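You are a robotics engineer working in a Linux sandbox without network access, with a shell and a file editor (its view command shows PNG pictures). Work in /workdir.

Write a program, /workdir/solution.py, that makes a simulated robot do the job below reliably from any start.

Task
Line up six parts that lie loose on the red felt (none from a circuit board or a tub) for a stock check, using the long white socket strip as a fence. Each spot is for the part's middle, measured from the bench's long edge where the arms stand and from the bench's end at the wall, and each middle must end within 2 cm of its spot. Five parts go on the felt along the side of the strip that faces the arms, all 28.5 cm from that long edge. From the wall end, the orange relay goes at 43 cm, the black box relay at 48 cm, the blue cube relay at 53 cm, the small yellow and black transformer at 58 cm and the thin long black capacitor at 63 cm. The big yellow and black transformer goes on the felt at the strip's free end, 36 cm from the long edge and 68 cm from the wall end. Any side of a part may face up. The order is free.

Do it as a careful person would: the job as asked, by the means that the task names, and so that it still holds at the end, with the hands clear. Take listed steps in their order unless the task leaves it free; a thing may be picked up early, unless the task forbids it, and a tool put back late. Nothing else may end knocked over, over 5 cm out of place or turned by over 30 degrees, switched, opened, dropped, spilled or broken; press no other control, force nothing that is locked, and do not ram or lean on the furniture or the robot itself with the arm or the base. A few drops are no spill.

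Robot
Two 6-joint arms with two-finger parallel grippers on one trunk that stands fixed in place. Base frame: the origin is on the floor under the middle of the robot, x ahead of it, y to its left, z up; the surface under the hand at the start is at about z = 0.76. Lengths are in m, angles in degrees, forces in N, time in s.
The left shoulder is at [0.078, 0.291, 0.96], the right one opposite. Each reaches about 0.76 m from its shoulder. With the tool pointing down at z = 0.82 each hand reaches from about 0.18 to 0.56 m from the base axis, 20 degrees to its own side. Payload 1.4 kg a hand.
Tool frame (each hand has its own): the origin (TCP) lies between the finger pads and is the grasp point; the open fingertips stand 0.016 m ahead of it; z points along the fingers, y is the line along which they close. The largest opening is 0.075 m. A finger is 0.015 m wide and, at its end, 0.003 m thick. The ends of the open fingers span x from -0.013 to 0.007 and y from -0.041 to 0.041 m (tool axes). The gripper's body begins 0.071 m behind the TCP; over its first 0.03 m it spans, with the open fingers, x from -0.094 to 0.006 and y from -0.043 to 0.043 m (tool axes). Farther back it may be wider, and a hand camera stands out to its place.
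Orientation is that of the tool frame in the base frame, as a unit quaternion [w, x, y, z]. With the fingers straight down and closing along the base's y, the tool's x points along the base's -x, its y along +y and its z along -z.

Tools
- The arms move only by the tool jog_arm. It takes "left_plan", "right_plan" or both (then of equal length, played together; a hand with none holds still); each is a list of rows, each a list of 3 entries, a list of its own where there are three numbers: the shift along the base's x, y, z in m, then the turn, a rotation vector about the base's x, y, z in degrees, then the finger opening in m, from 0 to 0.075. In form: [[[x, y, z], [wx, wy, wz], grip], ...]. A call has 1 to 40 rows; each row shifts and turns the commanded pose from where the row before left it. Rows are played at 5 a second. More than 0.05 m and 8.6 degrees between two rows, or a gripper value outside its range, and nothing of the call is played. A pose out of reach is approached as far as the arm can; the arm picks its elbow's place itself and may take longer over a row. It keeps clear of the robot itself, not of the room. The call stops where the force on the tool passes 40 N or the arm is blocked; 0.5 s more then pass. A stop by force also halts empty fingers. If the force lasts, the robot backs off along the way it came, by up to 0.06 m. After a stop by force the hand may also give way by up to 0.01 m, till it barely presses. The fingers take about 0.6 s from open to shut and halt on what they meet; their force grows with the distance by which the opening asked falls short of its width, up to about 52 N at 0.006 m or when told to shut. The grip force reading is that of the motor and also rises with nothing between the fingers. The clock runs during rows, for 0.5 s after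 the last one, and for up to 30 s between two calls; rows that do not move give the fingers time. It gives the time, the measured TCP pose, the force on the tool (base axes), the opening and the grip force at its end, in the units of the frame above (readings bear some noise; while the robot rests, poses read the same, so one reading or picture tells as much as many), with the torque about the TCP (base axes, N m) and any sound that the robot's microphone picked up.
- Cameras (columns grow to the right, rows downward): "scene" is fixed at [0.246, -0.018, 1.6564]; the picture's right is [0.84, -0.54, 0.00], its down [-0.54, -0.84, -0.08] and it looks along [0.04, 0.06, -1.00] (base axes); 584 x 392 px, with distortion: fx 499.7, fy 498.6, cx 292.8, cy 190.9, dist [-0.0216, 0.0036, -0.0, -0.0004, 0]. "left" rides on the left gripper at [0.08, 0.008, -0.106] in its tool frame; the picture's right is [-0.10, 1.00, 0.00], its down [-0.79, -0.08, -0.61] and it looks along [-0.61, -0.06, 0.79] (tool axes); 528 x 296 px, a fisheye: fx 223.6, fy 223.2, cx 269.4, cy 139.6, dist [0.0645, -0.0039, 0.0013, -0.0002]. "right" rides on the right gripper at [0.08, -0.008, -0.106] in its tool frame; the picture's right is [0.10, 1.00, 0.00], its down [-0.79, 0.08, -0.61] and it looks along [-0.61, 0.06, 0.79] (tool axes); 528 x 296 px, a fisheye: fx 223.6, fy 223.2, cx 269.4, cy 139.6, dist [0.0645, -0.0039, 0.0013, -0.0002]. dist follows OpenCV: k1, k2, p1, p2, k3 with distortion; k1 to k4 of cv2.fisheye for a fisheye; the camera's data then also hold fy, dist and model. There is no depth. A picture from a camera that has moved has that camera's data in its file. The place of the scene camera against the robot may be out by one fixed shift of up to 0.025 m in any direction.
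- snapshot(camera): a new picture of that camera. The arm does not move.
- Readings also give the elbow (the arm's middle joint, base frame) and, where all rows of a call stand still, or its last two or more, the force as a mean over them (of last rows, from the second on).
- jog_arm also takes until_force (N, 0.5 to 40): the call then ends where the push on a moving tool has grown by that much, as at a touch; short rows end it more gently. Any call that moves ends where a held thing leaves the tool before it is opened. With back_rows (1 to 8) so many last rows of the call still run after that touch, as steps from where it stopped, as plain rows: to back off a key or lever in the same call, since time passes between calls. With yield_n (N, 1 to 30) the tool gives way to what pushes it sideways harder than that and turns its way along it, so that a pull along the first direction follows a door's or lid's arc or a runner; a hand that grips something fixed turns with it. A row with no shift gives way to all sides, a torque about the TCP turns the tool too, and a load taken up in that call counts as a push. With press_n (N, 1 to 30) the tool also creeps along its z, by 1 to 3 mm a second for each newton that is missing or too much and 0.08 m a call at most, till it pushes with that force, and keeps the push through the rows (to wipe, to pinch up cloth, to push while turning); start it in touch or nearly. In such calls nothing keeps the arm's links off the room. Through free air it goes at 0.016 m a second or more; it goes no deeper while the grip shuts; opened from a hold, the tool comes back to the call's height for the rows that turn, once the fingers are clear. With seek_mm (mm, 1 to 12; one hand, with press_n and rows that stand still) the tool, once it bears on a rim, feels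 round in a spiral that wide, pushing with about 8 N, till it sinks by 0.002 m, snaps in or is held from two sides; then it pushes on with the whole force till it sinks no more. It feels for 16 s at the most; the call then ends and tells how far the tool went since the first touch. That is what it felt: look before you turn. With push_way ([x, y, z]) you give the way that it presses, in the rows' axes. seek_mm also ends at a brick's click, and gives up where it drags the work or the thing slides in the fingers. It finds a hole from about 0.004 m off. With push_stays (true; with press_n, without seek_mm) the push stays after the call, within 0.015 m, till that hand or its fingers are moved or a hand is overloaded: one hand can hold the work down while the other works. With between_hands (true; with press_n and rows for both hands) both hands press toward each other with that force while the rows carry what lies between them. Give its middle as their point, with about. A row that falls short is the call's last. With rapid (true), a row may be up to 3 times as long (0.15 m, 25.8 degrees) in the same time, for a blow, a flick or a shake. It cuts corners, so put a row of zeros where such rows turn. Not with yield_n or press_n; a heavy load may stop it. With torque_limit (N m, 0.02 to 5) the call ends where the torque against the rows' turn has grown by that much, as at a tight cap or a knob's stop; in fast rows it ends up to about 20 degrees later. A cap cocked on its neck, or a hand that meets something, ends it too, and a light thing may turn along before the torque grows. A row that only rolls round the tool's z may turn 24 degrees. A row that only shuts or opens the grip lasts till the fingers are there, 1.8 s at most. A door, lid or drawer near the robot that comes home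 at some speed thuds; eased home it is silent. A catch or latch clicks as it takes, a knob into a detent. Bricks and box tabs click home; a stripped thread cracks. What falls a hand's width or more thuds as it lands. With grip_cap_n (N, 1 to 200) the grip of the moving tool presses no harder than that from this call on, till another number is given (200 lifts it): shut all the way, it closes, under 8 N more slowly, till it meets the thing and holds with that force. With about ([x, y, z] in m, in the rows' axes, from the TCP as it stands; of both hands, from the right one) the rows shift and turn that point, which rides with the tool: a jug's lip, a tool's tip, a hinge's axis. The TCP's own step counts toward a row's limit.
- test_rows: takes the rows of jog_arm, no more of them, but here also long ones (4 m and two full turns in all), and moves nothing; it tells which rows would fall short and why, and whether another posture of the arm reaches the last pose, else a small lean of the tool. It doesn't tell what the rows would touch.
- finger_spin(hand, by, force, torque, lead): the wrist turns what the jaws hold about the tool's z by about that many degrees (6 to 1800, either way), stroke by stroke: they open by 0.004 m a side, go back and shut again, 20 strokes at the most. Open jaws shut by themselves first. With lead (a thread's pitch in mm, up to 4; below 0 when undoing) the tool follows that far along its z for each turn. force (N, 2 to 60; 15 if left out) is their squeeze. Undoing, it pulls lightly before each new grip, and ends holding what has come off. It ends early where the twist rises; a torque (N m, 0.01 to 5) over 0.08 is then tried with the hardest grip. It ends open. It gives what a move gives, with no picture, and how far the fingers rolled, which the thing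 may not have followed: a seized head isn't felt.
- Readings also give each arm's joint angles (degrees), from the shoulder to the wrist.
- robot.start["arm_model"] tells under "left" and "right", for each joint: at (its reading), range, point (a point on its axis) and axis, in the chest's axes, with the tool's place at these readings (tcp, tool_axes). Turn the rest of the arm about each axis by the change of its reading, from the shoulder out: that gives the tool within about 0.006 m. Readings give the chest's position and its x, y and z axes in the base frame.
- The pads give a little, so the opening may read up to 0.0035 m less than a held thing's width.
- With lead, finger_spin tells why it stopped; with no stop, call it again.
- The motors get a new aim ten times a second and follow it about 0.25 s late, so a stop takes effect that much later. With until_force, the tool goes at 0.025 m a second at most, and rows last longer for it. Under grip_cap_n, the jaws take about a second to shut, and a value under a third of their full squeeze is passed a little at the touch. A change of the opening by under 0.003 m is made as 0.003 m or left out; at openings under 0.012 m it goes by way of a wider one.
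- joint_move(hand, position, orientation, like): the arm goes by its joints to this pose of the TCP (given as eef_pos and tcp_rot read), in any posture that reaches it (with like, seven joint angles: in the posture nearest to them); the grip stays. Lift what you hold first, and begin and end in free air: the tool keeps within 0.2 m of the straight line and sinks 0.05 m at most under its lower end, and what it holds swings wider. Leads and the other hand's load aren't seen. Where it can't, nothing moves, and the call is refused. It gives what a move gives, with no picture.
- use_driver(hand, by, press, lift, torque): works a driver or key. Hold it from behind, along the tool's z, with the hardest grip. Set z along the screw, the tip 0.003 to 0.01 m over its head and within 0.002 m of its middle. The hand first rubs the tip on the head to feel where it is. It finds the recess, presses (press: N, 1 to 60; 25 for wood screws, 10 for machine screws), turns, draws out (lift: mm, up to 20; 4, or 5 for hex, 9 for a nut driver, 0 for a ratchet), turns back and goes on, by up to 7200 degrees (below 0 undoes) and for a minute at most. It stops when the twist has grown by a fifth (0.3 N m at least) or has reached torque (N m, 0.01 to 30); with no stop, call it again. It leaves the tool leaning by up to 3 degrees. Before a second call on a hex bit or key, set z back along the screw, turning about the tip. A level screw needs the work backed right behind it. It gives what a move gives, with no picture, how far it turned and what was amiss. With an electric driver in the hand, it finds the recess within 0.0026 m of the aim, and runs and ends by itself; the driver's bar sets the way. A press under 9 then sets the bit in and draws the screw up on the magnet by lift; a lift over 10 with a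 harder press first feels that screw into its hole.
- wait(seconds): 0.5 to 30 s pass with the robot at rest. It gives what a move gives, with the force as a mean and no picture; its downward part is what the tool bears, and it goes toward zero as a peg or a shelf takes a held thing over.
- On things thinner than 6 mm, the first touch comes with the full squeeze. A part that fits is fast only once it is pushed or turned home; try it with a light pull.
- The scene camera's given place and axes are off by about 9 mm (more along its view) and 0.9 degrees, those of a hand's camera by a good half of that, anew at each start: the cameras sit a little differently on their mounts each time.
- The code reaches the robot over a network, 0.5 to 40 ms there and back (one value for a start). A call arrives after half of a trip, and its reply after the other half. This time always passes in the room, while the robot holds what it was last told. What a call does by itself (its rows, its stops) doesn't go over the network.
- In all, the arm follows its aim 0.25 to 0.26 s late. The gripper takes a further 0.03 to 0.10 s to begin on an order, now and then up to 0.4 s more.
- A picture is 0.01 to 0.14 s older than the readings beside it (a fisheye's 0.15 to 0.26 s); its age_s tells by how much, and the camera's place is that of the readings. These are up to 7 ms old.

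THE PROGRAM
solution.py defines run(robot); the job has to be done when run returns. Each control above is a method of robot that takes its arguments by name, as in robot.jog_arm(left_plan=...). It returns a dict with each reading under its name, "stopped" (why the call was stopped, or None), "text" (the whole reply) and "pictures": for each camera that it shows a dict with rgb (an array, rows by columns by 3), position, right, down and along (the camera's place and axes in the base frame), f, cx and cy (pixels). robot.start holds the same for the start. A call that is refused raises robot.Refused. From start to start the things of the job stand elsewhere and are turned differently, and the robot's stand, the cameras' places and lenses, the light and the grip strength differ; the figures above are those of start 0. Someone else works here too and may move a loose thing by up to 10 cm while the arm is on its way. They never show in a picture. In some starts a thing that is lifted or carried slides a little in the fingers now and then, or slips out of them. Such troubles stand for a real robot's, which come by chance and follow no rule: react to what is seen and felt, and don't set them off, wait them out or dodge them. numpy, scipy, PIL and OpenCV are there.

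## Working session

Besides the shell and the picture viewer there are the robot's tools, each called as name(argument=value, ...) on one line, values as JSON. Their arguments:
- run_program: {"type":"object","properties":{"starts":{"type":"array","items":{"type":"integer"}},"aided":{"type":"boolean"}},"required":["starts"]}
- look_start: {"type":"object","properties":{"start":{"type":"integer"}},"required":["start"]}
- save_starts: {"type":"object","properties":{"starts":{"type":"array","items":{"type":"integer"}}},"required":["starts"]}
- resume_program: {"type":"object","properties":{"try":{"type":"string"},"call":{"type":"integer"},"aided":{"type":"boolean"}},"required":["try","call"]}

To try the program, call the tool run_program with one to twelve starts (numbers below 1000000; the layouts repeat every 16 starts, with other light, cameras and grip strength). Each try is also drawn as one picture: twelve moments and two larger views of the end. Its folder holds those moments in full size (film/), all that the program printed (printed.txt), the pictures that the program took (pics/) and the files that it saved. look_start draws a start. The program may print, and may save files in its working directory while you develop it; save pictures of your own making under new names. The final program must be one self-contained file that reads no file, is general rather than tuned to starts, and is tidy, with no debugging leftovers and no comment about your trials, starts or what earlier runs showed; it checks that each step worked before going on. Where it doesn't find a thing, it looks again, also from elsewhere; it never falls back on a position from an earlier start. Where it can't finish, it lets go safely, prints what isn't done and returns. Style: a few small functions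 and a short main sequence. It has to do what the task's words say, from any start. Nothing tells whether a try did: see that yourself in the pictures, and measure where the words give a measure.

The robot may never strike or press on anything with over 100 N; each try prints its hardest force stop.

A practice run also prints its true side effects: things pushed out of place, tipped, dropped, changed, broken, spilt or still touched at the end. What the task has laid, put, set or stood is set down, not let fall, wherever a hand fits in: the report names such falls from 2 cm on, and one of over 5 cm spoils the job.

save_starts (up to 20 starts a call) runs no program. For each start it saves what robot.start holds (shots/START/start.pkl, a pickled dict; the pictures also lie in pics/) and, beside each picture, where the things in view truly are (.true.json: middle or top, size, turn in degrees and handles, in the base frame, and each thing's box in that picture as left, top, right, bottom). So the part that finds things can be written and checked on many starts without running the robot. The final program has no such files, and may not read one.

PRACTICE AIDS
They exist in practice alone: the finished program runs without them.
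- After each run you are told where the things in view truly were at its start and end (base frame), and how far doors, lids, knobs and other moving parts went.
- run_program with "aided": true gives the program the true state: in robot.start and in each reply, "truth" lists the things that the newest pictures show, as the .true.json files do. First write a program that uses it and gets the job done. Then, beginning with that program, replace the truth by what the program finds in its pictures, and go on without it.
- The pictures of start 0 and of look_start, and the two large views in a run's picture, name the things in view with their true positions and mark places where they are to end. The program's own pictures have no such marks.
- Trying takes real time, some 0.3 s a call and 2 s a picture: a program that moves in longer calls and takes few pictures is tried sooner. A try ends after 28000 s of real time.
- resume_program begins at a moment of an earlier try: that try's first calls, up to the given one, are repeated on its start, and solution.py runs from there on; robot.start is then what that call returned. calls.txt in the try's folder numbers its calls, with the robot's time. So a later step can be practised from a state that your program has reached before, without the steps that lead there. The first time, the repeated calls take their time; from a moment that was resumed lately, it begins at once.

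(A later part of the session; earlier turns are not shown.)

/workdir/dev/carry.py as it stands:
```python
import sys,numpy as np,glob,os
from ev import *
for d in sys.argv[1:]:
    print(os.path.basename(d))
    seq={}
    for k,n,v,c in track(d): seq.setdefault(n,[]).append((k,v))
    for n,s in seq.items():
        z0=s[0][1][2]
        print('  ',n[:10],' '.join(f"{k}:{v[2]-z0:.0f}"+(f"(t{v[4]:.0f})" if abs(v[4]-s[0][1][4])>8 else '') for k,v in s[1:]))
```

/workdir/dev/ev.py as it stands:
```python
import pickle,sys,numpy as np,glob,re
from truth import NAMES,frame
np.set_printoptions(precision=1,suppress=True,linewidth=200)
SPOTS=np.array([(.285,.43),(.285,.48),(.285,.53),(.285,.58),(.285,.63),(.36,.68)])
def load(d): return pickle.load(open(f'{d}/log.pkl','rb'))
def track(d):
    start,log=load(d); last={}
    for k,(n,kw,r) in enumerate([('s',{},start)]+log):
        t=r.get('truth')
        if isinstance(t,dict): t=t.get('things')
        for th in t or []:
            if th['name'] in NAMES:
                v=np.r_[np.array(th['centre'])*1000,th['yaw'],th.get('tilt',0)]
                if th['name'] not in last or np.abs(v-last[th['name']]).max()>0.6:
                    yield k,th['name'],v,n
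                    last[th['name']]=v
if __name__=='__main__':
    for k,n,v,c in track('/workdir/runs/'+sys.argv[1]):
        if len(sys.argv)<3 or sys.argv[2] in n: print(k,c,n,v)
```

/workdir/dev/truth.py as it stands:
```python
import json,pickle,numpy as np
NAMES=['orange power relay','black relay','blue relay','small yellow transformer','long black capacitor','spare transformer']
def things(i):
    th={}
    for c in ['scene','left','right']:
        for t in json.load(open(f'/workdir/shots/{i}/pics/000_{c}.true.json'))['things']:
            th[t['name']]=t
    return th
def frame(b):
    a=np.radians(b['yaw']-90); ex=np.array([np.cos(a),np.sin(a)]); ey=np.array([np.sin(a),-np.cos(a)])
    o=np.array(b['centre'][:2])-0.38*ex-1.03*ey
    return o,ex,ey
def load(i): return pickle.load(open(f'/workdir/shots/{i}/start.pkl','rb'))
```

View /workdir/dev/t.png

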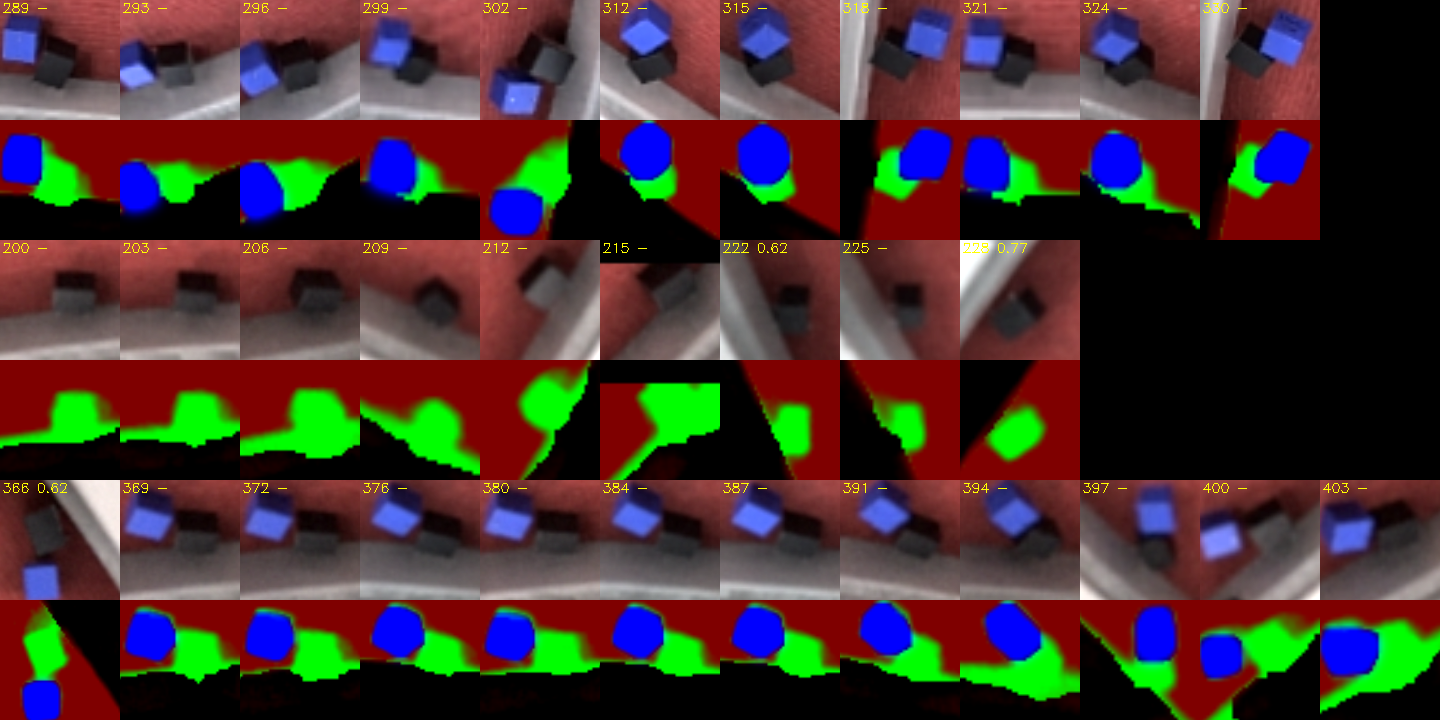

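```bash
cd /workdir/dev; for s in 44 52; do echo == $s; grep -E "\] +(transfer|DROP|-> transfer F|-> lower F|-> line_up_on None|-> count)" ../runs/010_start$s/events.txt | cut -c1-140 | uniq -f2 | head -50; python carry.py ../runs/010_start$s | tail -6; done; python ev.py 010_start44 blue;  python ev.py 010_start52 "black r"
```

```text
== 44
[ 62 t 137.6]   transfer  <orange relay left cost 0.8 pick [320, 97, 780] [0, 20, 0] place [474, 158, 780] [0, 20, 0] w 25>
[116 t 250.8] -> count_parts (orange relay)
[120 t 267.1]   transfer  <black relay left cost 0.7 pick [389, 106, 780] [0, 20, 0] place [474, 110, 780] [0, 20, 0] w 14>
[140 t 314.9]   transfer  <big transformer right cost 3.7 pick [488, -113, 789] [35, 30, 0] place [551, -101, 789] [75, 30, 0] w 35>
[159 t 359.0]   transfer  <small transformer right cost 0.4 pick [401, 13, 780] [60, 20, 0] place [474, 10, 780] [0, 20, 0] w 15>
[180 t 413.6]   transfer  <blue relay left cost 1.4 pick [238, -5, 780] [-100, 20, 0] place [474, 59, 780] [0, 20, 0] w 15>
[200 t 465.2]   transfer  <capacitor right cost 0.5 pick [351, -38, 780] [90, 20, 0] place [473, -41, 780] [0, 20, 0] w 13>
[220 t 516.7]   transfer  <orange relay left cost 2.2 pick [249, 53, 780] [-90, 20, 0] place [473, 160, 780] [0, 20, 0] w 25>
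[261 t 604.7] -> count_parts ()
   orange pow 68:0 69:36 70:35 71:13 72:2 73:0 74:0 75:28(t14) 76:102(t14) 77:101(t17) 80:124(t17) 81:124(t18) 83:122(t20) 86:160(t34) 89:163(t34) 92:120(t25) 93:120(t26) 95:191(t31) 98:192(t35) 99:192(t35) 103:192(t35) 117:191(t36) 118:102(t27) 121:103(t28) 122:0 226:0 227:37 228:37 229:17 230:2 231:0
   blue relay 122:0(t90) 186:1(t90) 187:36(t90) 188:37(t89) 189:15(t90) 190:1(t90) 191:0(t90)
   small yell 165:1 166:34 167:42 168:16 169:4 170:1 171:0
   black rela 126:0 127:35 128:40 129:17 130:2 131:0
   long black 206:0 207:37 208:38 209:17 210:0
   spare tran 146:0 147:32 148:40 149:17 150:1 151:0
== 52
[ 62 t 137.0]   transfer  <orange relay left cost 0.1 pick [323, 122, 780] [-15, 20, 0] place [521, 204, 780] [0, 20, 0] w 29>
[ 81 t 183.3]   transfer  <blue relay left cost 0.3 pick [320, 43, 780] [-45, 20, 0] place [521, 104, 780] [0, 20, 0] w 16>
[100 t 228.1]   transfer  <small transformer left cost 0.7 pick [426, 38, 780] [0, 20, 0] place [521, 55, 780] [0, 20, 0] w 12>
[120 t 276.5]   transfer  <big transformer right cost 5.2 pick [565, -59, 789] [15, 40, 0] place [596, -56, 789] [60, 40, 0] w 27>
[142 t 329.4]   transfer  <capacitor left cost 0.5 pick [398, 19, 780] [-90, 20, 0] place [521, 8, 780] [0, 20, 0] w 13>
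[161 t 377.8]   transfer  <black relay left cost 1.8 pick [440, 160, 780] [-90, 20, 0] place [518, 163, 780] [-75, 20, 0] w 18>
[169 t 398.7]   -> transfer False
[176 t 413.2]   transfer  <black relay left cost 3.8 pick [422, 95, 780] [-5, 20, 0] place [518, 164, 780] [-75, 20, 0] w 14>
[196 t 462.0]   transfer  <big transformer right cost 7.4 pick [595, -61, 788] [60, 45, 0] place [597, -52, 788] [75, 45, 0] w 27>
[224 t 520.4] -> count_parts ()
   orange pow 68:0 69:33 70:37 71:16 72:1 73:0
   blue relay 87:1 88:36 89:39 90:19 91:3 92:0
   small yell 106:0 107:34 108:41 109:19 110:2 111:0
   black rela 164:0 182:0 183:36 184:40 185:19 186:2 187:0
   long black 148:0 149:33 150:42 151:17 152:3 153:0
   spare tran 126:0 127:24 128:36 129:44 130:38 131:14 132:1 133:0 203:0 204:28 205:36 206:44 207:19 208:3 209:0
0 s blue relay [247.  28. 767. -25.   0.]
122 jog_arm blue relay [237.  -3. 767. -94.  90.]
186 jog_arm blue relay [235.  -2. 768. -99.  90.]
187 jog_arm blue relay [235.  -3. 803. -99.  90.]
188 jog_arm blue relay [469.  62. 804.   0.  89.]
189 jog_arm blue relay [473.  62. 782.   0.  90.]
190 jog_arm blue relay [472.  62. 768.   0.  90.]
191 jog_arm blue relay [472.  62. 767.   0.  90.]
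0 s black relay [440. 160. 767.  90.   0.]
164 jog_arm black relay [426.  98. 767.  89.   0.]
182 jog_arm black relay [427.  98. 767.  85.   0.]
183 jog_arm black relay [428.  97. 803.  85.   0.]
184 jog_arm black relay [520. 161. 807.  15.   0.]
185 jog_arm black relay [518. 161. 786.  15.   0.]
186 jog_arm black relay [519. 162. 769.  15.   1.]
187 jog_arm black relay [519. 162. 767.  16.   0.]
```

```bash
cd /workdir/dev; wc -l p1.py p2.py p3.py; cat p1.py
```

```text
  427 p1.py
  179 p2.py
  302 p3.py
  908 total
"""Line up six loose parts along the socket strip.

Every hand-camera picture feeds one least-squares fit of the arms' joint and
camera errors, the bench's two edges and the parts' places. The spots are
measured from those edges. Each part is looked at closely, carried over, set
down and looked at again, until the pictures show all six on their spots.

Lengths are in metres and angles in degrees. Poses are 4 x 4 matrices in the
base frame. Bench coordinates are (from the long edge, from the wall end).
"""
import itertools
from dataclasses import dataclass, field

import cv2
import numpy as np
from scipy import ndimage
from scipy.optimize import least_squares
from scipy.spatial.transform import Rotation

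FELT = 0.76
OPEN = 0.075
GRIP_FORCE = 18
STILL = ([0, 0, 0], [0, 0, 0])
STRAIGHT_ELBOW = 25
CARRY_HEIGHT = 0.036
HOVER_HEIGHT = 0.11
GRIP_SLACK, RELEASE_SLACK = 0.008, 0.005
TOLERANCE, MEASURING_ERROR = 0.02, np.array([0.003, 0.006])
CAMERA = np.array([0.08, 0, -0.106])
PLATFORM, PLATFORM_UNDERSIDE = np.array([0.16, 0.41, 0.86]), 0.795
NO_YELLOW, SOME_YELLOW = (0, 0.05), (0.07, 0.72)
CELL = 0.0025
FLOOR_PLAN = np.stack(np.meshgrid(np.arange(0.05, 0.8, CELL), np.arange(-0.6, 0.6, CELL), indexing="ij"), -1)
FINGERTIPS = np.array([[0.007, -0.039, 0.016], [0.007, 0.039, 0.016]])
# Likely size of an arm's errors: six joint offsets, tool shift at the start, camera turn, camera shift, tilt.
ARM_ERRORS = np.r_[0.5, 1, 1, 3.5, 2.5, 2.5, [0.008] * 3, [0.5] * 3, [0.006] * 3, [0.7] * 2]
# How far friction keeps each joint behind its command.
TRAIL = np.array([0.2, 0.58, 0.38, 0.28, 0.27, 0.27])


class Part:
    def __init__(self, name, spot, colour, hull_mm, yellow):
        self.name, self.spot, self.colour, self.yellow = name, np.array(spot), colour, yellow
        self.hull = np.array(hull_mm) / 1000
        self.size = np.ptp(self.hull, axis=0)
        self.slender = self.size[0] > 2 * self.size[1]
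        self.stay = None
        self.tried = []

    def seen_in(self, view):
        return bool(self.stay) and any(sighting.view is view for sighting in self.stay.sightings)


@dataclass(eq=False)
class Stay:
    """One spell of a part lying in one place, with its sightings there."""
    centre: np.ndarray
    sightings: list = field(default_factory=list)

    @property
    def yaw(self):
        return min(self.sightings, key=lambda s: s.distance / s.match).yaw if self.sightings else 0


@dataclass
class Sighting:
    view: "View"
    ray: np.ndarray
    height: float
    yaw: float
    match: float

    @property
    def centre(self):
        return self.view.land(self.ray, self.height)

    @property
    def distance(self):
        return np.linalg.norm(self.view.local(self.centre))


def box(length, width, height):
    return list(itertools.product((-length / 2, length / 2), (-width / 2, width / 2), (0, height)))


def lying_cylinder(length, radius):
    return [(end, radius * np.cos(a), radius * (1 + np.sin(a)))
            for end in (-length / 2, length / 2) for a in np.radians(np.arange(0, 360, 30))]


def wanted_parts():
    return [
        Part("orange relay", (0.285, 0.43), "orange", box(29, 25, 20), (0, 0.4)),
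        Part("black relay", (0.285, 0.48), "dark", box(18, 14, 13.5), NO_YELLOW),
        Part("blue relay", (0.285, 0.53), "blue", box(16, 14.5, 15), NO_YELLOW),
        Part("small transformer", (0.285, 0.58), "dark", box(15, 11, 2) + box(15, 3, 13) + box(9, 12, 10), SOME_YELLOW),
        Part("capacitor", (0.285, 0.63), "dark", lying_cylinder(32, 6.3), NO_YELLOW),
        Part("big transformer", (0.36, 0.68), "dark", box(35, 27, 21) + box(25, 22, 29), SOME_YELLOW),
    ]


# ---------------------------------------------------------------- geometry

def rigid(turn, shift):
    pose = np.zeros(np.shape(turn)[:-2] + (4, 4))
    pose[..., :3, :3], pose[..., :3, 3], pose[..., 3, 3] = turn, shift, 1
    return pose


def carry(pose, points):
    return points @ np.swapaxes(pose[..., :3, :3], -1, -2) + pose[..., None, :3, 3]


def unit(vectors):
    return vectors / (np.linalg.norm(vectors, axis=-1, keepdims=True) + 1e-12)


def about_z(yaw):
    return Rotation.from_euler("z", yaw, degrees=True).as_matrix()


def shifted(pose, shift):
    return rigid(np.eye(3), shift) @ pose


def raised(pose, height):
    return shifted(pose, (0, 0, height))


def turn_between(start, end):
    return Rotation.from_matrix(end[..., :3, :3] @ np.swapaxes(start[..., :3, :3], -1, -2)).as_rotvec(degrees=True)


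def tool_turn(heading, lean, tilt=0):
    """Fingers down, their tips leaning toward the heading; the hand camera is behind them."""
    angles = np.stack(np.broadcast_arrays(heading, -lean, tilt), -1)
    return Rotation.from_euler("ZYX", angles, degrees=True).as_matrix() * (-1, 1, -1)


def tool_angles(pose):
    return Rotation.from_matrix(pose[..., :3, :3] * (-1, 1, -1)).as_euler("ZYX", degrees=True) * (1, -1, 1)


def waypoints(start, goal, step):
    """Poses along the straight way, eased in and out; the heading never swings through the robot's rear."""
    first, last = (np.r_[pose[:3, 3], tool_angles(pose)] for pose in (start, goal))
    change = last - first
    time = np.linspace(0, 1, int(1.5 * max(np.linalg.norm(change[:3]) / step, np.linalg.norm(change[3:]) / 7)) + 5)
    between = first + np.outer(time ** 2 * (3 - 2 * time), change)
    return rigid(tool_turn(*between[:, 3:].T), between[:, :3])


def ramp(value, zero, one):
    return np.clip((value - zero) / (one - zero), 0, 1)


def blur(image, sigma):
    return cv2.GaussianBlur(image, (0, 0), sigma)


# ---------------------------------------------------------------- arms

class Kinematics:
    """An arm's joint chain, with the errors that the pictures have revealed."""

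    def __init__(self, model, chest):
        self.joints = [k for k, (low, high) in enumerate(model["range"]) if low < high]
        self.zero, self.limits, points, axes = (
            np.array(model[key])[self.joints] for key in ("at", "range", "point", "axis"))
        self.limits[2, 0] = STRAIGHT_ELBOW
        self.axes, self.points = unit(axes), points + chest
        self.base = self.points[0, :2]
        self.tool = rigid(Rotation.from_matrix(np.transpose(model["tool_axes"])).as_matrix(), chest + model["tcp"])
        self.twists = np.zeros((6, 4, 4))
        self.twists[:, :3, :3] = np.cross(np.eye(3), self.axes[:, None])
        self.twists[:, :3, 3] = np.cross(self.points, self.axes)
        self.errors = np.zeros(len(ARM_ERRORS))

    def links(self, angles):
        """How each link has moved from where the model has it."""
        a = np.radians(angles - self.zero)[..., None, None]
        steps = np.eye(4) + np.sin(a) * self.twists + (1 - np.cos(a)) * (self.twists @ self.twists)
        return np.array(list(itertools.accumulate(np.moveaxis(steps, -3, 0), np.matmul)))

    def true_links(self, angles, errors):
        tilt = rigid(Rotation.from_euler("xy", errors[15:], degrees=True).as_matrix(), 0)
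        drift = (tilt @ self.links(self.zero + errors[:6])[-1] @ self.tool - self.tool)[:3, 3]
        return shifted(tilt @ self.links(angles + errors[:6]), errors[6:9] - drift)

    def correction(self, angles, errors):
        """What turns a pose as read into the true one."""
        return self.true_links(angles, errors)[-1] @ np.linalg.inv(self.links(angles)[-1])

    def solve(self, poses):
        """Joint readings for true tool poses, and their room to the joint limits (0 if out of reach)."""
        angles = np.tile(self.zero, (len(poses), 1))
        for _ in range(16):
            links = self.true_links(angles, self.errors)
            tool = links[-1] @ self.tool
            axes = np.einsum("jnab,jb->nja", links[..., :3, :3], self.axes)
            points = np.einsum("jnab,jb->nja", links[..., :3, :], np.c_[self.points, np.ones(6)])
            effect = np.dstack([np.cross(axes, tool[:, None, :3, 3] - points), 0.3 * axes])
            miss = np.c_[poses[:, :3, 3] - tool[:, :3, 3], 0.3 * np.radians(turn_between(tool, poses))]
            step = np.linalg.solve(effect @ effect.transpose(0, 2, 1) + 1e-4 * np.eye(6), effect @ miss[..., None])
            angles = np.clip(angles + np.clip(np.degrees(step[..., 0]), -25, 25), *self.limits.T)
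        room = np.abs(angles[..., None] - self.limits).min((1, 2))
        return angles, room * (np.linalg.norm(miss, axis=1) < 0.001)


class Arm(Kinematics):
    def __init__(self, robot, side):
        super().__init__(robot.start["arm_model"][side], np.array(robot.start["chest position"]))
        self.robot, self.side, self.reading = robot, side, robot.start
        self.opening, self.trail = OPEN, np.zeros(6)

    def read(self, name):
        return np.array(self.reading[f"{self.side}_{name}"])

    def angles(self):
        return self.read("joint angles")[self.joints]

    def read_pose(self):
        return rigid(Rotation.from_quat(np.roll(self.read("tcp_rot"), -1)).as_matrix(), self.read("eef_pos"))

    def pose(self):
        return self.correction(self.angles(), self.errors) @ self.read_pose()

    def distance_to(self, goal):
        return np.linalg.norm((goal - self.pose())[:3, 3])

    def jog(self, steps, **limits):
        """Play (shift, turn) steps; False if the robot refused or stopped them."""
        rows = [[list(shift), list(turn), self.opening] for shift, turn in steps]
        for first in range(0, len(rows), 40):
            try:
                self.reading = self.robot.jog_arm(**{f"{self.side}_plan": rows[first:first + 40]}, **limits)
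            except self.robot.Refused:
                return False
            if self.reading["stopped"]:
                return False
        return True

    def commands(self, path):
        """The poses to ask for so that the tool truly follows a path, each joint being led by its trail."""
        angles, trails = self.solve(path)[0], [self.trail]
        for change in np.diff(angles, axis=0):
            trails.append(np.clip(trails[-1] + 6 * change, -TRAIL, TRAIL))
        self.trail = trails[-1]
        return self.links(angles + trails)[-1] @ np.linalg.inv(self.true_links(angles, self.errors)[-1]) @ path

    def move(self, goal, step=0.03, within=0.015, tries=2):
        """Go straight to a true pose; True if the tool got there."""
        for _ in range(tries):
            path = self.commands(waypoints(self.pose(), goal, step))
            steps = zip(np.diff(path[:, :3, 3], axis=0).tolist(), turn_between(path[:-1], path[1:]).tolist())
            if not self.jog([*steps, STILL]) or self.distance_to(goal) < within:
                break
        return self.distance_to(goal) < within

    def set_fingers(self, opening):
        self.opening = float(np.clip(opening, 0, OPEN))
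        self.jog([STILL] * 3, grip_cap_n=GRIP_FORCE)

    def photograph(self):
        """A view taken once the arm has come to rest."""
        for _ in range(4):
            before = self.angles()
            self.reading = self.robot.wait(seconds=0.5)
            if np.abs(self.angles() - before).max() < 0.25:
                break
        return View(self, self.robot.snapshot(camera=self.side)["pictures"][self.side])


# ---------------------------------------------------------------- vision

class View:
    """One hand-camera picture, split into colour layers."""

    def __init__(self, arm, picture):
        self.arm, self.angles = arm, arm.angles()
        axes = Rotation.from_matrix(np.transpose([picture["right"], picture["down"], picture["along"]]))
        self.pose = self.read_pose = rigid(axes.as_matrix(), picture["position"])
        self.lens = np.array([[picture["f"], 0, picture["cx"]], [0, picture["fy"], picture["cy"]], [0, 0, 1]])
        self.distortion = np.array(picture["dist"], float)
        rows, columns = np.indices(picture["rgb"].shape[:2])
        lit = np.hypot(columns - picture["cx"], rows - picture["cy"]) < 1.15 * picture["f"]
        self.layers = colour_layers(picture["rgb"], lit)
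        self.outline = self.rays(felt_outline(self.layers))
        self.outline_planes = straight_planes(self.outline)
        self.tips = carry(np.linalg.inv(self.read_pose) @ arm.read_pose(), FINGERTIPS)
        self.tip_pixels = [find_fingertip(self.layers["felt"], guess) for guess in self.pixels(self.tips)]

    def pixels(self, local):
        across = np.hypot(local[..., 0], local[..., 1]) + 1e-9
        angle = np.arctan2(across, local[..., 2])
        radius = angle * np.polyval(np.r_[self.distortion[::-1], 1], angle ** 2)
        return local[..., :2] * (radius / across)[..., None] * np.diag(self.lens)[:2] + self.lens[:2, 2]

    def rays(self, pixels):
        if not len(pixels):
            return np.zeros((0, 3))
        flat = cv2.fisheye.undistortPoints(np.array(pixels, float)[:, None], self.lens, self.distortion)
        return unit(np.c_[flat[:, 0], np.ones(len(flat))])

    def local(self, points):
        return (points - self.pose[:3, 3]) @ self.pose[:3, :3]

    def land(self, rays, height):
        """Where rays from the camera come down to a height."""
        eye, way = self.pose[:3, 3], rays @ self.pose[:3, :3].T
        return eye + way * (height - eye[2]) / np.minimum(way[..., 2:], -1e-3)

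    def from_above(self, layer, grid, height):
        points = np.dstack([grid, np.full(grid.shape[:2], height)])
        return cv2.remap(self.layers[layer], self.pixels(self.local(points)).astype("f4"), None, cv2.INTER_LINEAR)


def colour_layers(rgb, lit):
    """Soft masks, judged against the felt nearby so that light and shade cancel out."""
    red, green, blue = cv2.split(blur(rgb.astype("f4"), 0.6) + 1)
    redness = red - green
    reddish = (green < 0.66 * red) & (green - blue < 0.14 * red) & (red > 25)
    usual = np.median(redness[reddish]) if reddish.any() else 255
    weight = (reddish & (redness > 0.35 * usual)).astype("f4")
    level = (blur(weight * redness, 10) + 0.01 * usual) / (blur(weight, 10) + 0.01)
    solid = ramp(redness / level, 0.75, 0.25)
    warm = ramp((green - blue) / level, 0.08, 0.38)
    felt = (1 - solid) * (1 - warm)
    yellow = warm * ramp(green / red, 0.78, 0.86) * ramp(blue / green, 0.8, 0.65)
    bluish = ramp((blue - np.maximum(red, green)) / level, 0.05, 0.35) * ramp(blue / red, 1.2, 1.5)
    white = large_areas((np.minimum(red, blue) > 1.35 * level) & (felt + warm < 0.5), 1500)
    not_dark = cv2.dilate(cv2.erode(warm - yellow + bluish + white, np.ones((5, 5))), np.ones((7, 7)))
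    layers = dict(felt=felt, yellow=yellow, orange=warm - yellow, blue=solid * np.minimum(2 * blur(bluish, 2), 1),
                  dark=(1 - felt) * np.maximum(1 - not_dark, 0), lit=1)
    return {name: np.float32(layer * lit) for name, layer in layers.items()}


def large_areas(mask, least):
    _, labels, stats, _ = cv2.connectedComponentsWithStats(mask.astype("u1"))
    return mask & (stats[labels, cv2.CC_STAT_AREA] >= least)


def felt_outline(layers):
    """Pixels on the felt's outer border, without those where the picture ends."""
    fine = large_areas(cv2.resize(layers["felt"], None, fx=4, fy=4) > 0.5, 16000).astype("u1")
    borders = cv2.findContours(fine, cv2.RETR_EXTERNAL, cv2.CHAIN_APPROX_NONE)[0]
    pixels = (np.concatenate([np.zeros((0, 2))] + [border[::20, 0] for border in borders]) + 0.5) / 4 - 0.5
    inner = ndimage.binary_erosion(layers["lit"], iterations=4)
    return pixels[inner[pixels[:, 1].astype(int), pixels[:, 0].astype(int)]]


def straight_planes(rays):
    """For each ray along an outline, the normal of the plane it shares with its neighbours; zero at bends."""
    window = np.array([np.roll(rays, step, 0) for step in range(-3, 4)])
    normals = unit(np.cross(window[0], window[-1]))
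    return normals * (np.abs((window * normals).sum(-1)).max(0) < 0.004)[:, None]


def find_fingertip(felt, guess):
    """The top of the finger near a pixel, if it stands out against bare felt."""
    corner = guess.astype(int) - (24, 22)
    window = cv2.resize(felt[corner[1]:corner[1] + 56, corner[0]:corner[0] + 48], None, fx=4, fy=4) < 0.5
    labels = ndimage.label(window)[0]
    rows, columns = np.nonzero(labels == np.bincount(labels[-1], window[-1]).argmax())
    top = rows.min()
    if top == 0 or np.ptp(columns[rows < top + 40]) > 56:
        return np.full(2, np.nan)
    return corner + (np.array([columns[rows < top + 8].mean(), top]) + 0.5) / 4 - 0.5


def silhouettes(view, part, centre, yaws, step):
    """The part as this view would show it at each yaw, drawn on a level grid through its centre."""
    shapes = (part.hull - (0, 0, part.size[2] / 2)) @ about_z(-yaws)
    outlines = (view.land(view.local(centre + shapes), centre[2]) - centre)[..., 1::-1] / step
    half = min(int(np.abs(outlines).max()) + 2, 80)
    stencils = np.zeros((len(yaws), 2 * half + 1, 2 * half + 1), "f4")
    for stencil, outline in zip(stencils, outlines):
        cv2.fillConvexPoly(stencil, cv2.convexHull(np.int32((outline + half) * 16)), 1, cv2.LINE_8, 4)
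    return stencils


def square_grid(centre, count, step):
    return centre[:2] + step * (np.moveaxis(np.indices((count, count)), 0, -1) - count // 2)


def match_silhouette(view, part, centre):
    """Slide and turn the part's silhouette over the picture near a place, and judge the best fit."""
    for cells, slack, yaws in ((16, 6, np.arange(0, 180, 15)), (40, 5, np.arange(0, 180, 5))):
        step = part.size[0] / cells
        stencils = silhouettes(view, part, centre, yaws, step)
        patch = view.from_above(part.colour, square_grid(centre, stencils.shape[1] + 2 * slack, step), centre[2])
        scores = np.array([blur(cv2.matchTemplate(patch - 0.5, s, cv2.TM_CCORR), 1) for s in stencils])
        best = ndimage.gaussian_filter1d(scores.max((1, 2)), 1, mode="wrap").argmax()
        peak = np.maximum(scores[best] - scores[best].max() + cells / 4, 0)
        centre = centre + np.r_[np.array(ndimage.center_of_mass(peak)) - slack, 0] * step
        inside = np.pad(stencils[best], cells // 2) > 0
        gap = ndimage.distance_transform_edt(~inside) * step / (0.001 + 0.006 * np.linalg.norm(view.local(centre)))
        ring = (gap > 1) & (gap < 2.5)
        own, felt, yellow, lit = (view.from_above(layer, square_grid(centre, len(inside), step), centre[2])
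                                  for layer in (part.colour, "felt", "yellow", "lit"))
        match = own[inside].mean() - 2 * own[ring].mean() - 0.5 * (1 - felt[ring].mean())
        if match < 0.3 or not part.yellow[0] <= yellow[inside].mean() <= part.yellow[1]:
            return None
    if lit[gap < 0.7].min() < 0.5:
        return None
    return Sighting(view, unit(view.local(centre)), centre[2], yaws[best], match)


def look_alikes(view, part):
    """Everything in the picture that looks like the part and has felt around it."""
    height, sigma = FELT + part.size[2] / 2, 0.35 * part.size[1] / CELL
    own, felt = (view.from_above(layer, FLOOR_PLAN, height) for layer in (part.colour, "felt"))
    blob = blur(own, sigma) * blur(felt, 4 * sigma)
    peaks = (blob == cv2.dilate(blob, None)) & (blob > 0.25)
    guesses = [np.r_[place, height] for place in FLOOR_PLAN[peaks]]
    found = (match_silhouette(view, part, guess) for guess in guesses if np.linalg.norm(view.local(guess)) < 0.5)
    return [sighting for sighting in found if sighting and sighting.match > 0.55]


def find_parts(view, parts):
    """Each part's sightings, best first. A thing counts only as the part that it fits best."""
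    found = sorted(((s, part) for part in parts for s in look_alikes(view, part)), key=lambda pair: -pair[0].match)
    sightings = {part: [] for part in parts}
    for k, (sighting, part) in enumerate(found):
        if all(np.linalg.norm(sighting.centre - better.centre) > 0.012 for better, _ in found[:k]):
            sightings[part].append(sighting)
    return sightings
```

```bash
cd /workdir/dev; cat p2.py
```

```text
# ---------------------------------------------------------------- what is known

class Bench:
    """The corner where the long edge meets the wall end, and the way across the bench."""

    def __init__(self, x, y, angle):
        self.values, self.corner = np.array([x, y, angle]), np.array([x, y])
        self.axes = about_z(angle)[:2, :2].T * [[1], [-1]]

    def measure(self, points):
        return (points[..., :2] - self.corner) @ self.axes

    def locate(self, spots):
        return self.corner + spots @ self.axes

    def planes(self, eyes, edges):
        """Normals of the planes through an eye and the long edge (0) or the wall end (1)."""
        return unit(np.cross(np.r_[self.corner, FELT] - eyes, np.c_[self.axes[::-1], [0, 0]][edges]))


def outermost_line(lines, offsets, parallel):
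    """The line that most outline points run along with next to none beyond it, and how many do."""
    inward = offsets - lines[:, None]
    votes = ramp(np.abs(inward), 0.024, 0.008) @ parallel - 0.5 * (inward < -0.05).sum(1)
    return lines[votes.argmax()], votes.max()


def soften(residuals):
    return 2 * np.arcsinh(np.ravel(residuals) / 2)


class World:
    def __init__(self, arms, parts):
        self.arms, self.parts = arms, parts
        self.views, self.stays, self.bench, self.room = [], [], None, None

    def doubt(self, arm):
        """How far off a thing seen with this arm's camera may still be."""
        return 0.012 + 0.13 * 0.75 ** sum(view.arm is arm for view in self.views)

    def add(self, view):
        view.pose = self.camera_poses([view], view.arm.errors)[0]
        for part, sightings in find_parts(view, self.parts).items():
            self.track(part, view, sightings)
        self.views.append(view)
        self.adjust()

    def track(self, part, view, sightings):
        doubt = self.doubt(view.arm)
        near = [s for s in sightings if part.stay and np.linalg.norm(s.centre - part.stay.centre) < doubt]
        if near:
            part.stay.sightings.append(near[0])
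        elif sightings and sightings[0].match > 0.7:
            self.note(part, Stay(sightings[0].centre, sightings[:1]))
        elif part.stay and view.from_above("felt", square_grid(part.stay.centre, 15, doubt / 7), FELT).min() > 0.5:
            part.stay = None

    def note(self, part, stay):
        part.stay = stay
        self.stays.append(stay)

    def outline(self, view):
        """The near part of the felt's outline: its rays, where they land and their planes."""
        points = view.land(view.outline, FELT)
        good = np.linalg.norm(view.local(points), axis=1) < 1
        # From beside the bench, the felt seems to end at the foot of its front face instead of at the long edge.
        if self.bench and self.bench.measure(view.pose[:3, 3])[0] < 0.005:
            good &= self.bench.measure(points)[:, 0] > 0.03 + self.doubt(view.arm)
        return view.outline[good], points[good], view.outline_planes[good] @ view.pose[:3, :3].T

    def find_bench(self):
        _, points, planes = map(np.concatenate, zip(*map(self.outline, self.views)))
        # The robot stands outside the long edge and inside the wall.
        lines, trials = np.arange(0, 1.2, 0.005) * [[1], [-1]], []
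        for angle in range(-70, 71):
            turned = Bench(0, 0, angle)
            parallel = np.abs(turned.measure(unit(planes[:, :2]))) > 0.97
            corner, votes = zip(*map(outermost_line, lines, turned.measure(points).T, parallel.T))
            trials.append((sum(votes), min(votes), *turned.locate(np.array(corner)), angle))
        _, weaker, *values = max(trials)
        self.bench = Bench(*values) if weaker >= 10 else None
        self.adjust()

    def edge_rays(self):
        """Outline rays that end on the long edge (0) or the wall end (1), with their view and edge."""
        found = [np.zeros((0, 5))]
        for k, view in enumerate(self.views if self.bench else []):
            (rays, points, planes), doubt = self.outline(view), self.doubt(view.arm)
            past_platform = np.min([(np.abs(view.land(rays, height)) - PLATFORM)[:, :2].max(1)
                                    for height in (PLATFORM_UNDERSIDE, PLATFORM[2])], 0) > 0.01 + doubt / 2
            for edge, plane in enumerate(self.bench.planes(view.pose[:3, 3], [0, 1])):
                on = past_platform & (np.abs(rays @ (plane @ view.pose[:3, :3])) < 0.03 + doubt)
                on &= (np.abs(planes @ plane) > 0.99) & (self.bench.measure(points)[:, 1 - edge] > 0)
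                found.append(np.c_[rays[on], np.tile((k, edge), (on.sum(), 1))])
        found = np.concatenate(found)
        return found[:, :3], found[:, 3].astype(int), found[:, 4].astype(int)

    @staticmethod
    def mount(errors):
        return rigid(Rotation.from_rotvec(errors[9:12], degrees=True).as_matrix(), errors[12:15])

    def camera_poses(self, views, errors):
        angles, poses = np.array([view.angles for view in views]), np.array([view.read_pose for view in views])
        return views[0].arm.correction(angles, errors) @ poses @ self.mount(errors)

    def tip_misfit(self, view, seen, errors):
        return np.nan_to_num(view.pixels(carry(np.linalg.inv(self.mount(errors)), view.tips)) - seen) / 0.5

    def adjust(self):
        """Fit the arms' errors, the bench and the parts' places to all that has been seen."""
        stays = [stay for stay in self.stays if stay.sightings]
        sightings = [s for stay in stays for s in stay.sightings]
        of_stay = np.repeat(np.arange(len(stays)), [len(stay.sightings) for stay in stays])
        of_view = np.array([self.views.index(s.view) for s in sightings], int)
        seen = np.reshape([s.ray for s in sightings], (-1, 3))
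        spread = np.array([np.hypot(0.003, 0.0008 / s.distance) for s in sightings])[:, None]
        heights = [stay.centre[2] for stay in stays]
        rays, ray_view, ray_edge = self.edge_rays()
        own = [[view for view in self.views if view.arm is arm] for arm in self.arms]
        tips = [np.ma.median(np.ma.masked_invalid([v.tip_pixels for v in views]), 0).filled(np.nan) if views else None
                for views in own]

        def unpack(values):
            errors, corner, places = np.split(values, [count, count + 3])
            errors = errors.reshape(2, -1) * ARM_ERRORS
            poses = np.zeros((len(self.views), 4, 4))
            for arm, views, error in zip(self.arms, own, errors):
                if views:
                    poses[[view.arm is arm for view in self.views]] = self.camera_poses(views, error)
            return errors, poses, Bench(*corner), np.c_[places.reshape(-1, 2), heights]

        def misfit(values):
            errors, poses, bench, centres = unpack(values)
            turns, eyes = poses[:, :3, :3], poses[:, :3, 3]
            parts = (unit(centres[of_stay] - eyes[of_view]) - np.einsum("nij,nj->ni", turns[of_view], seen)) / spread
            edges = np.einsum("ni,nij,nj->n", bench.planes(eyes[ray_view], ray_edge), turns[ray_view], rays) / 0.008
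            fingers = [self.tip_misfit(views[0], *rest) for views, *rest in zip(own, tips, errors) if views]
            return np.r_[values[:count], bench.values - corner, soften(parts), soften(edges), soften(fingers)]

        count, corner = 2 * len(ARM_ERRORS), self.bench.values if self.bench else np.zeros(3)
        start = np.r_[np.ravel([arm.errors / ARM_ERRORS for arm in self.arms]), corner,
                      np.ravel([stay.centre[:2] for stay in stays])]
        errors, poses, bench, centres = unpack(least_squares(misfit, start, x_scale="jac", ftol=1e-4).x)
        for arm, error in zip(self.arms, errors):
            arm.errors = error
        for view, pose in zip(self.views, poses):
            view.pose = pose
        for stay, centre in zip(stays, centres):
            stay.centre = centre
        self.bench = self.bench and bench

    def map_obstacles(self):
        """Signed distance to whatever else stands on the bench: wherever no view has shown felt."""
        bare = sum(view.from_above("felt", FLOOR_PLAN, FELT) > 0.6 for view in self.views
                   if view.pose[2, 3] > FELT + 0.15) >= 2
        bare |= self.bench.measure(FLOOR_PLAN)[..., 0] < 0.008
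        for part in self.parts:
            if part.stay:
                bare |= np.linalg.norm(FLOOR_PLAN - part.stay.centre[:2], axis=2) < 0.5 * np.hypot(*part.size[:2]) + 0.003
        taken = ndimage.binary_opening(~bare, iterations=2)
        self.room = CELL * (ndimage.distance_transform_edt(~taken) - ndimage.distance_transform_edt(taken))

    def clearance(self, points, ignore):
        """The least gap of each set of points to the fixed things, the robot's platform and the other parts."""
        cells = np.clip(np.rint((points[..., :2] - FLOOR_PLAN[0, 0]) / CELL), 0, np.array(self.room.shape) - 1)
        beside, height = self.room[cells[..., 0].astype(int), cells[..., 1].astype(int)], points[..., 2] - FELT
        # Fixed things are taken to be 25 mm high at their rim and to rise inward from there.
        gaps = [np.maximum(beside, 0.7 * (height - 0.025 + np.maximum(beside, -0.04))),
                (np.abs(points) - PLATFORM).max(-1) - 0.004]
        for part in self.parts:
            if part.stay and part is not ignore:
                gaps.append((np.abs((points - part.stay.centre) @ about_z(part.stay.yaw)) - part.size / 2).max(-1))
        return np.min(gaps, 0).min(-1)

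    def on_spot(self, part):
        return bool(part.stay) and np.linalg.norm(
            np.abs(self.bench.measure(part.stay.centre) - part.spot) + MEASURING_ERROR) < TOLERANCE
```

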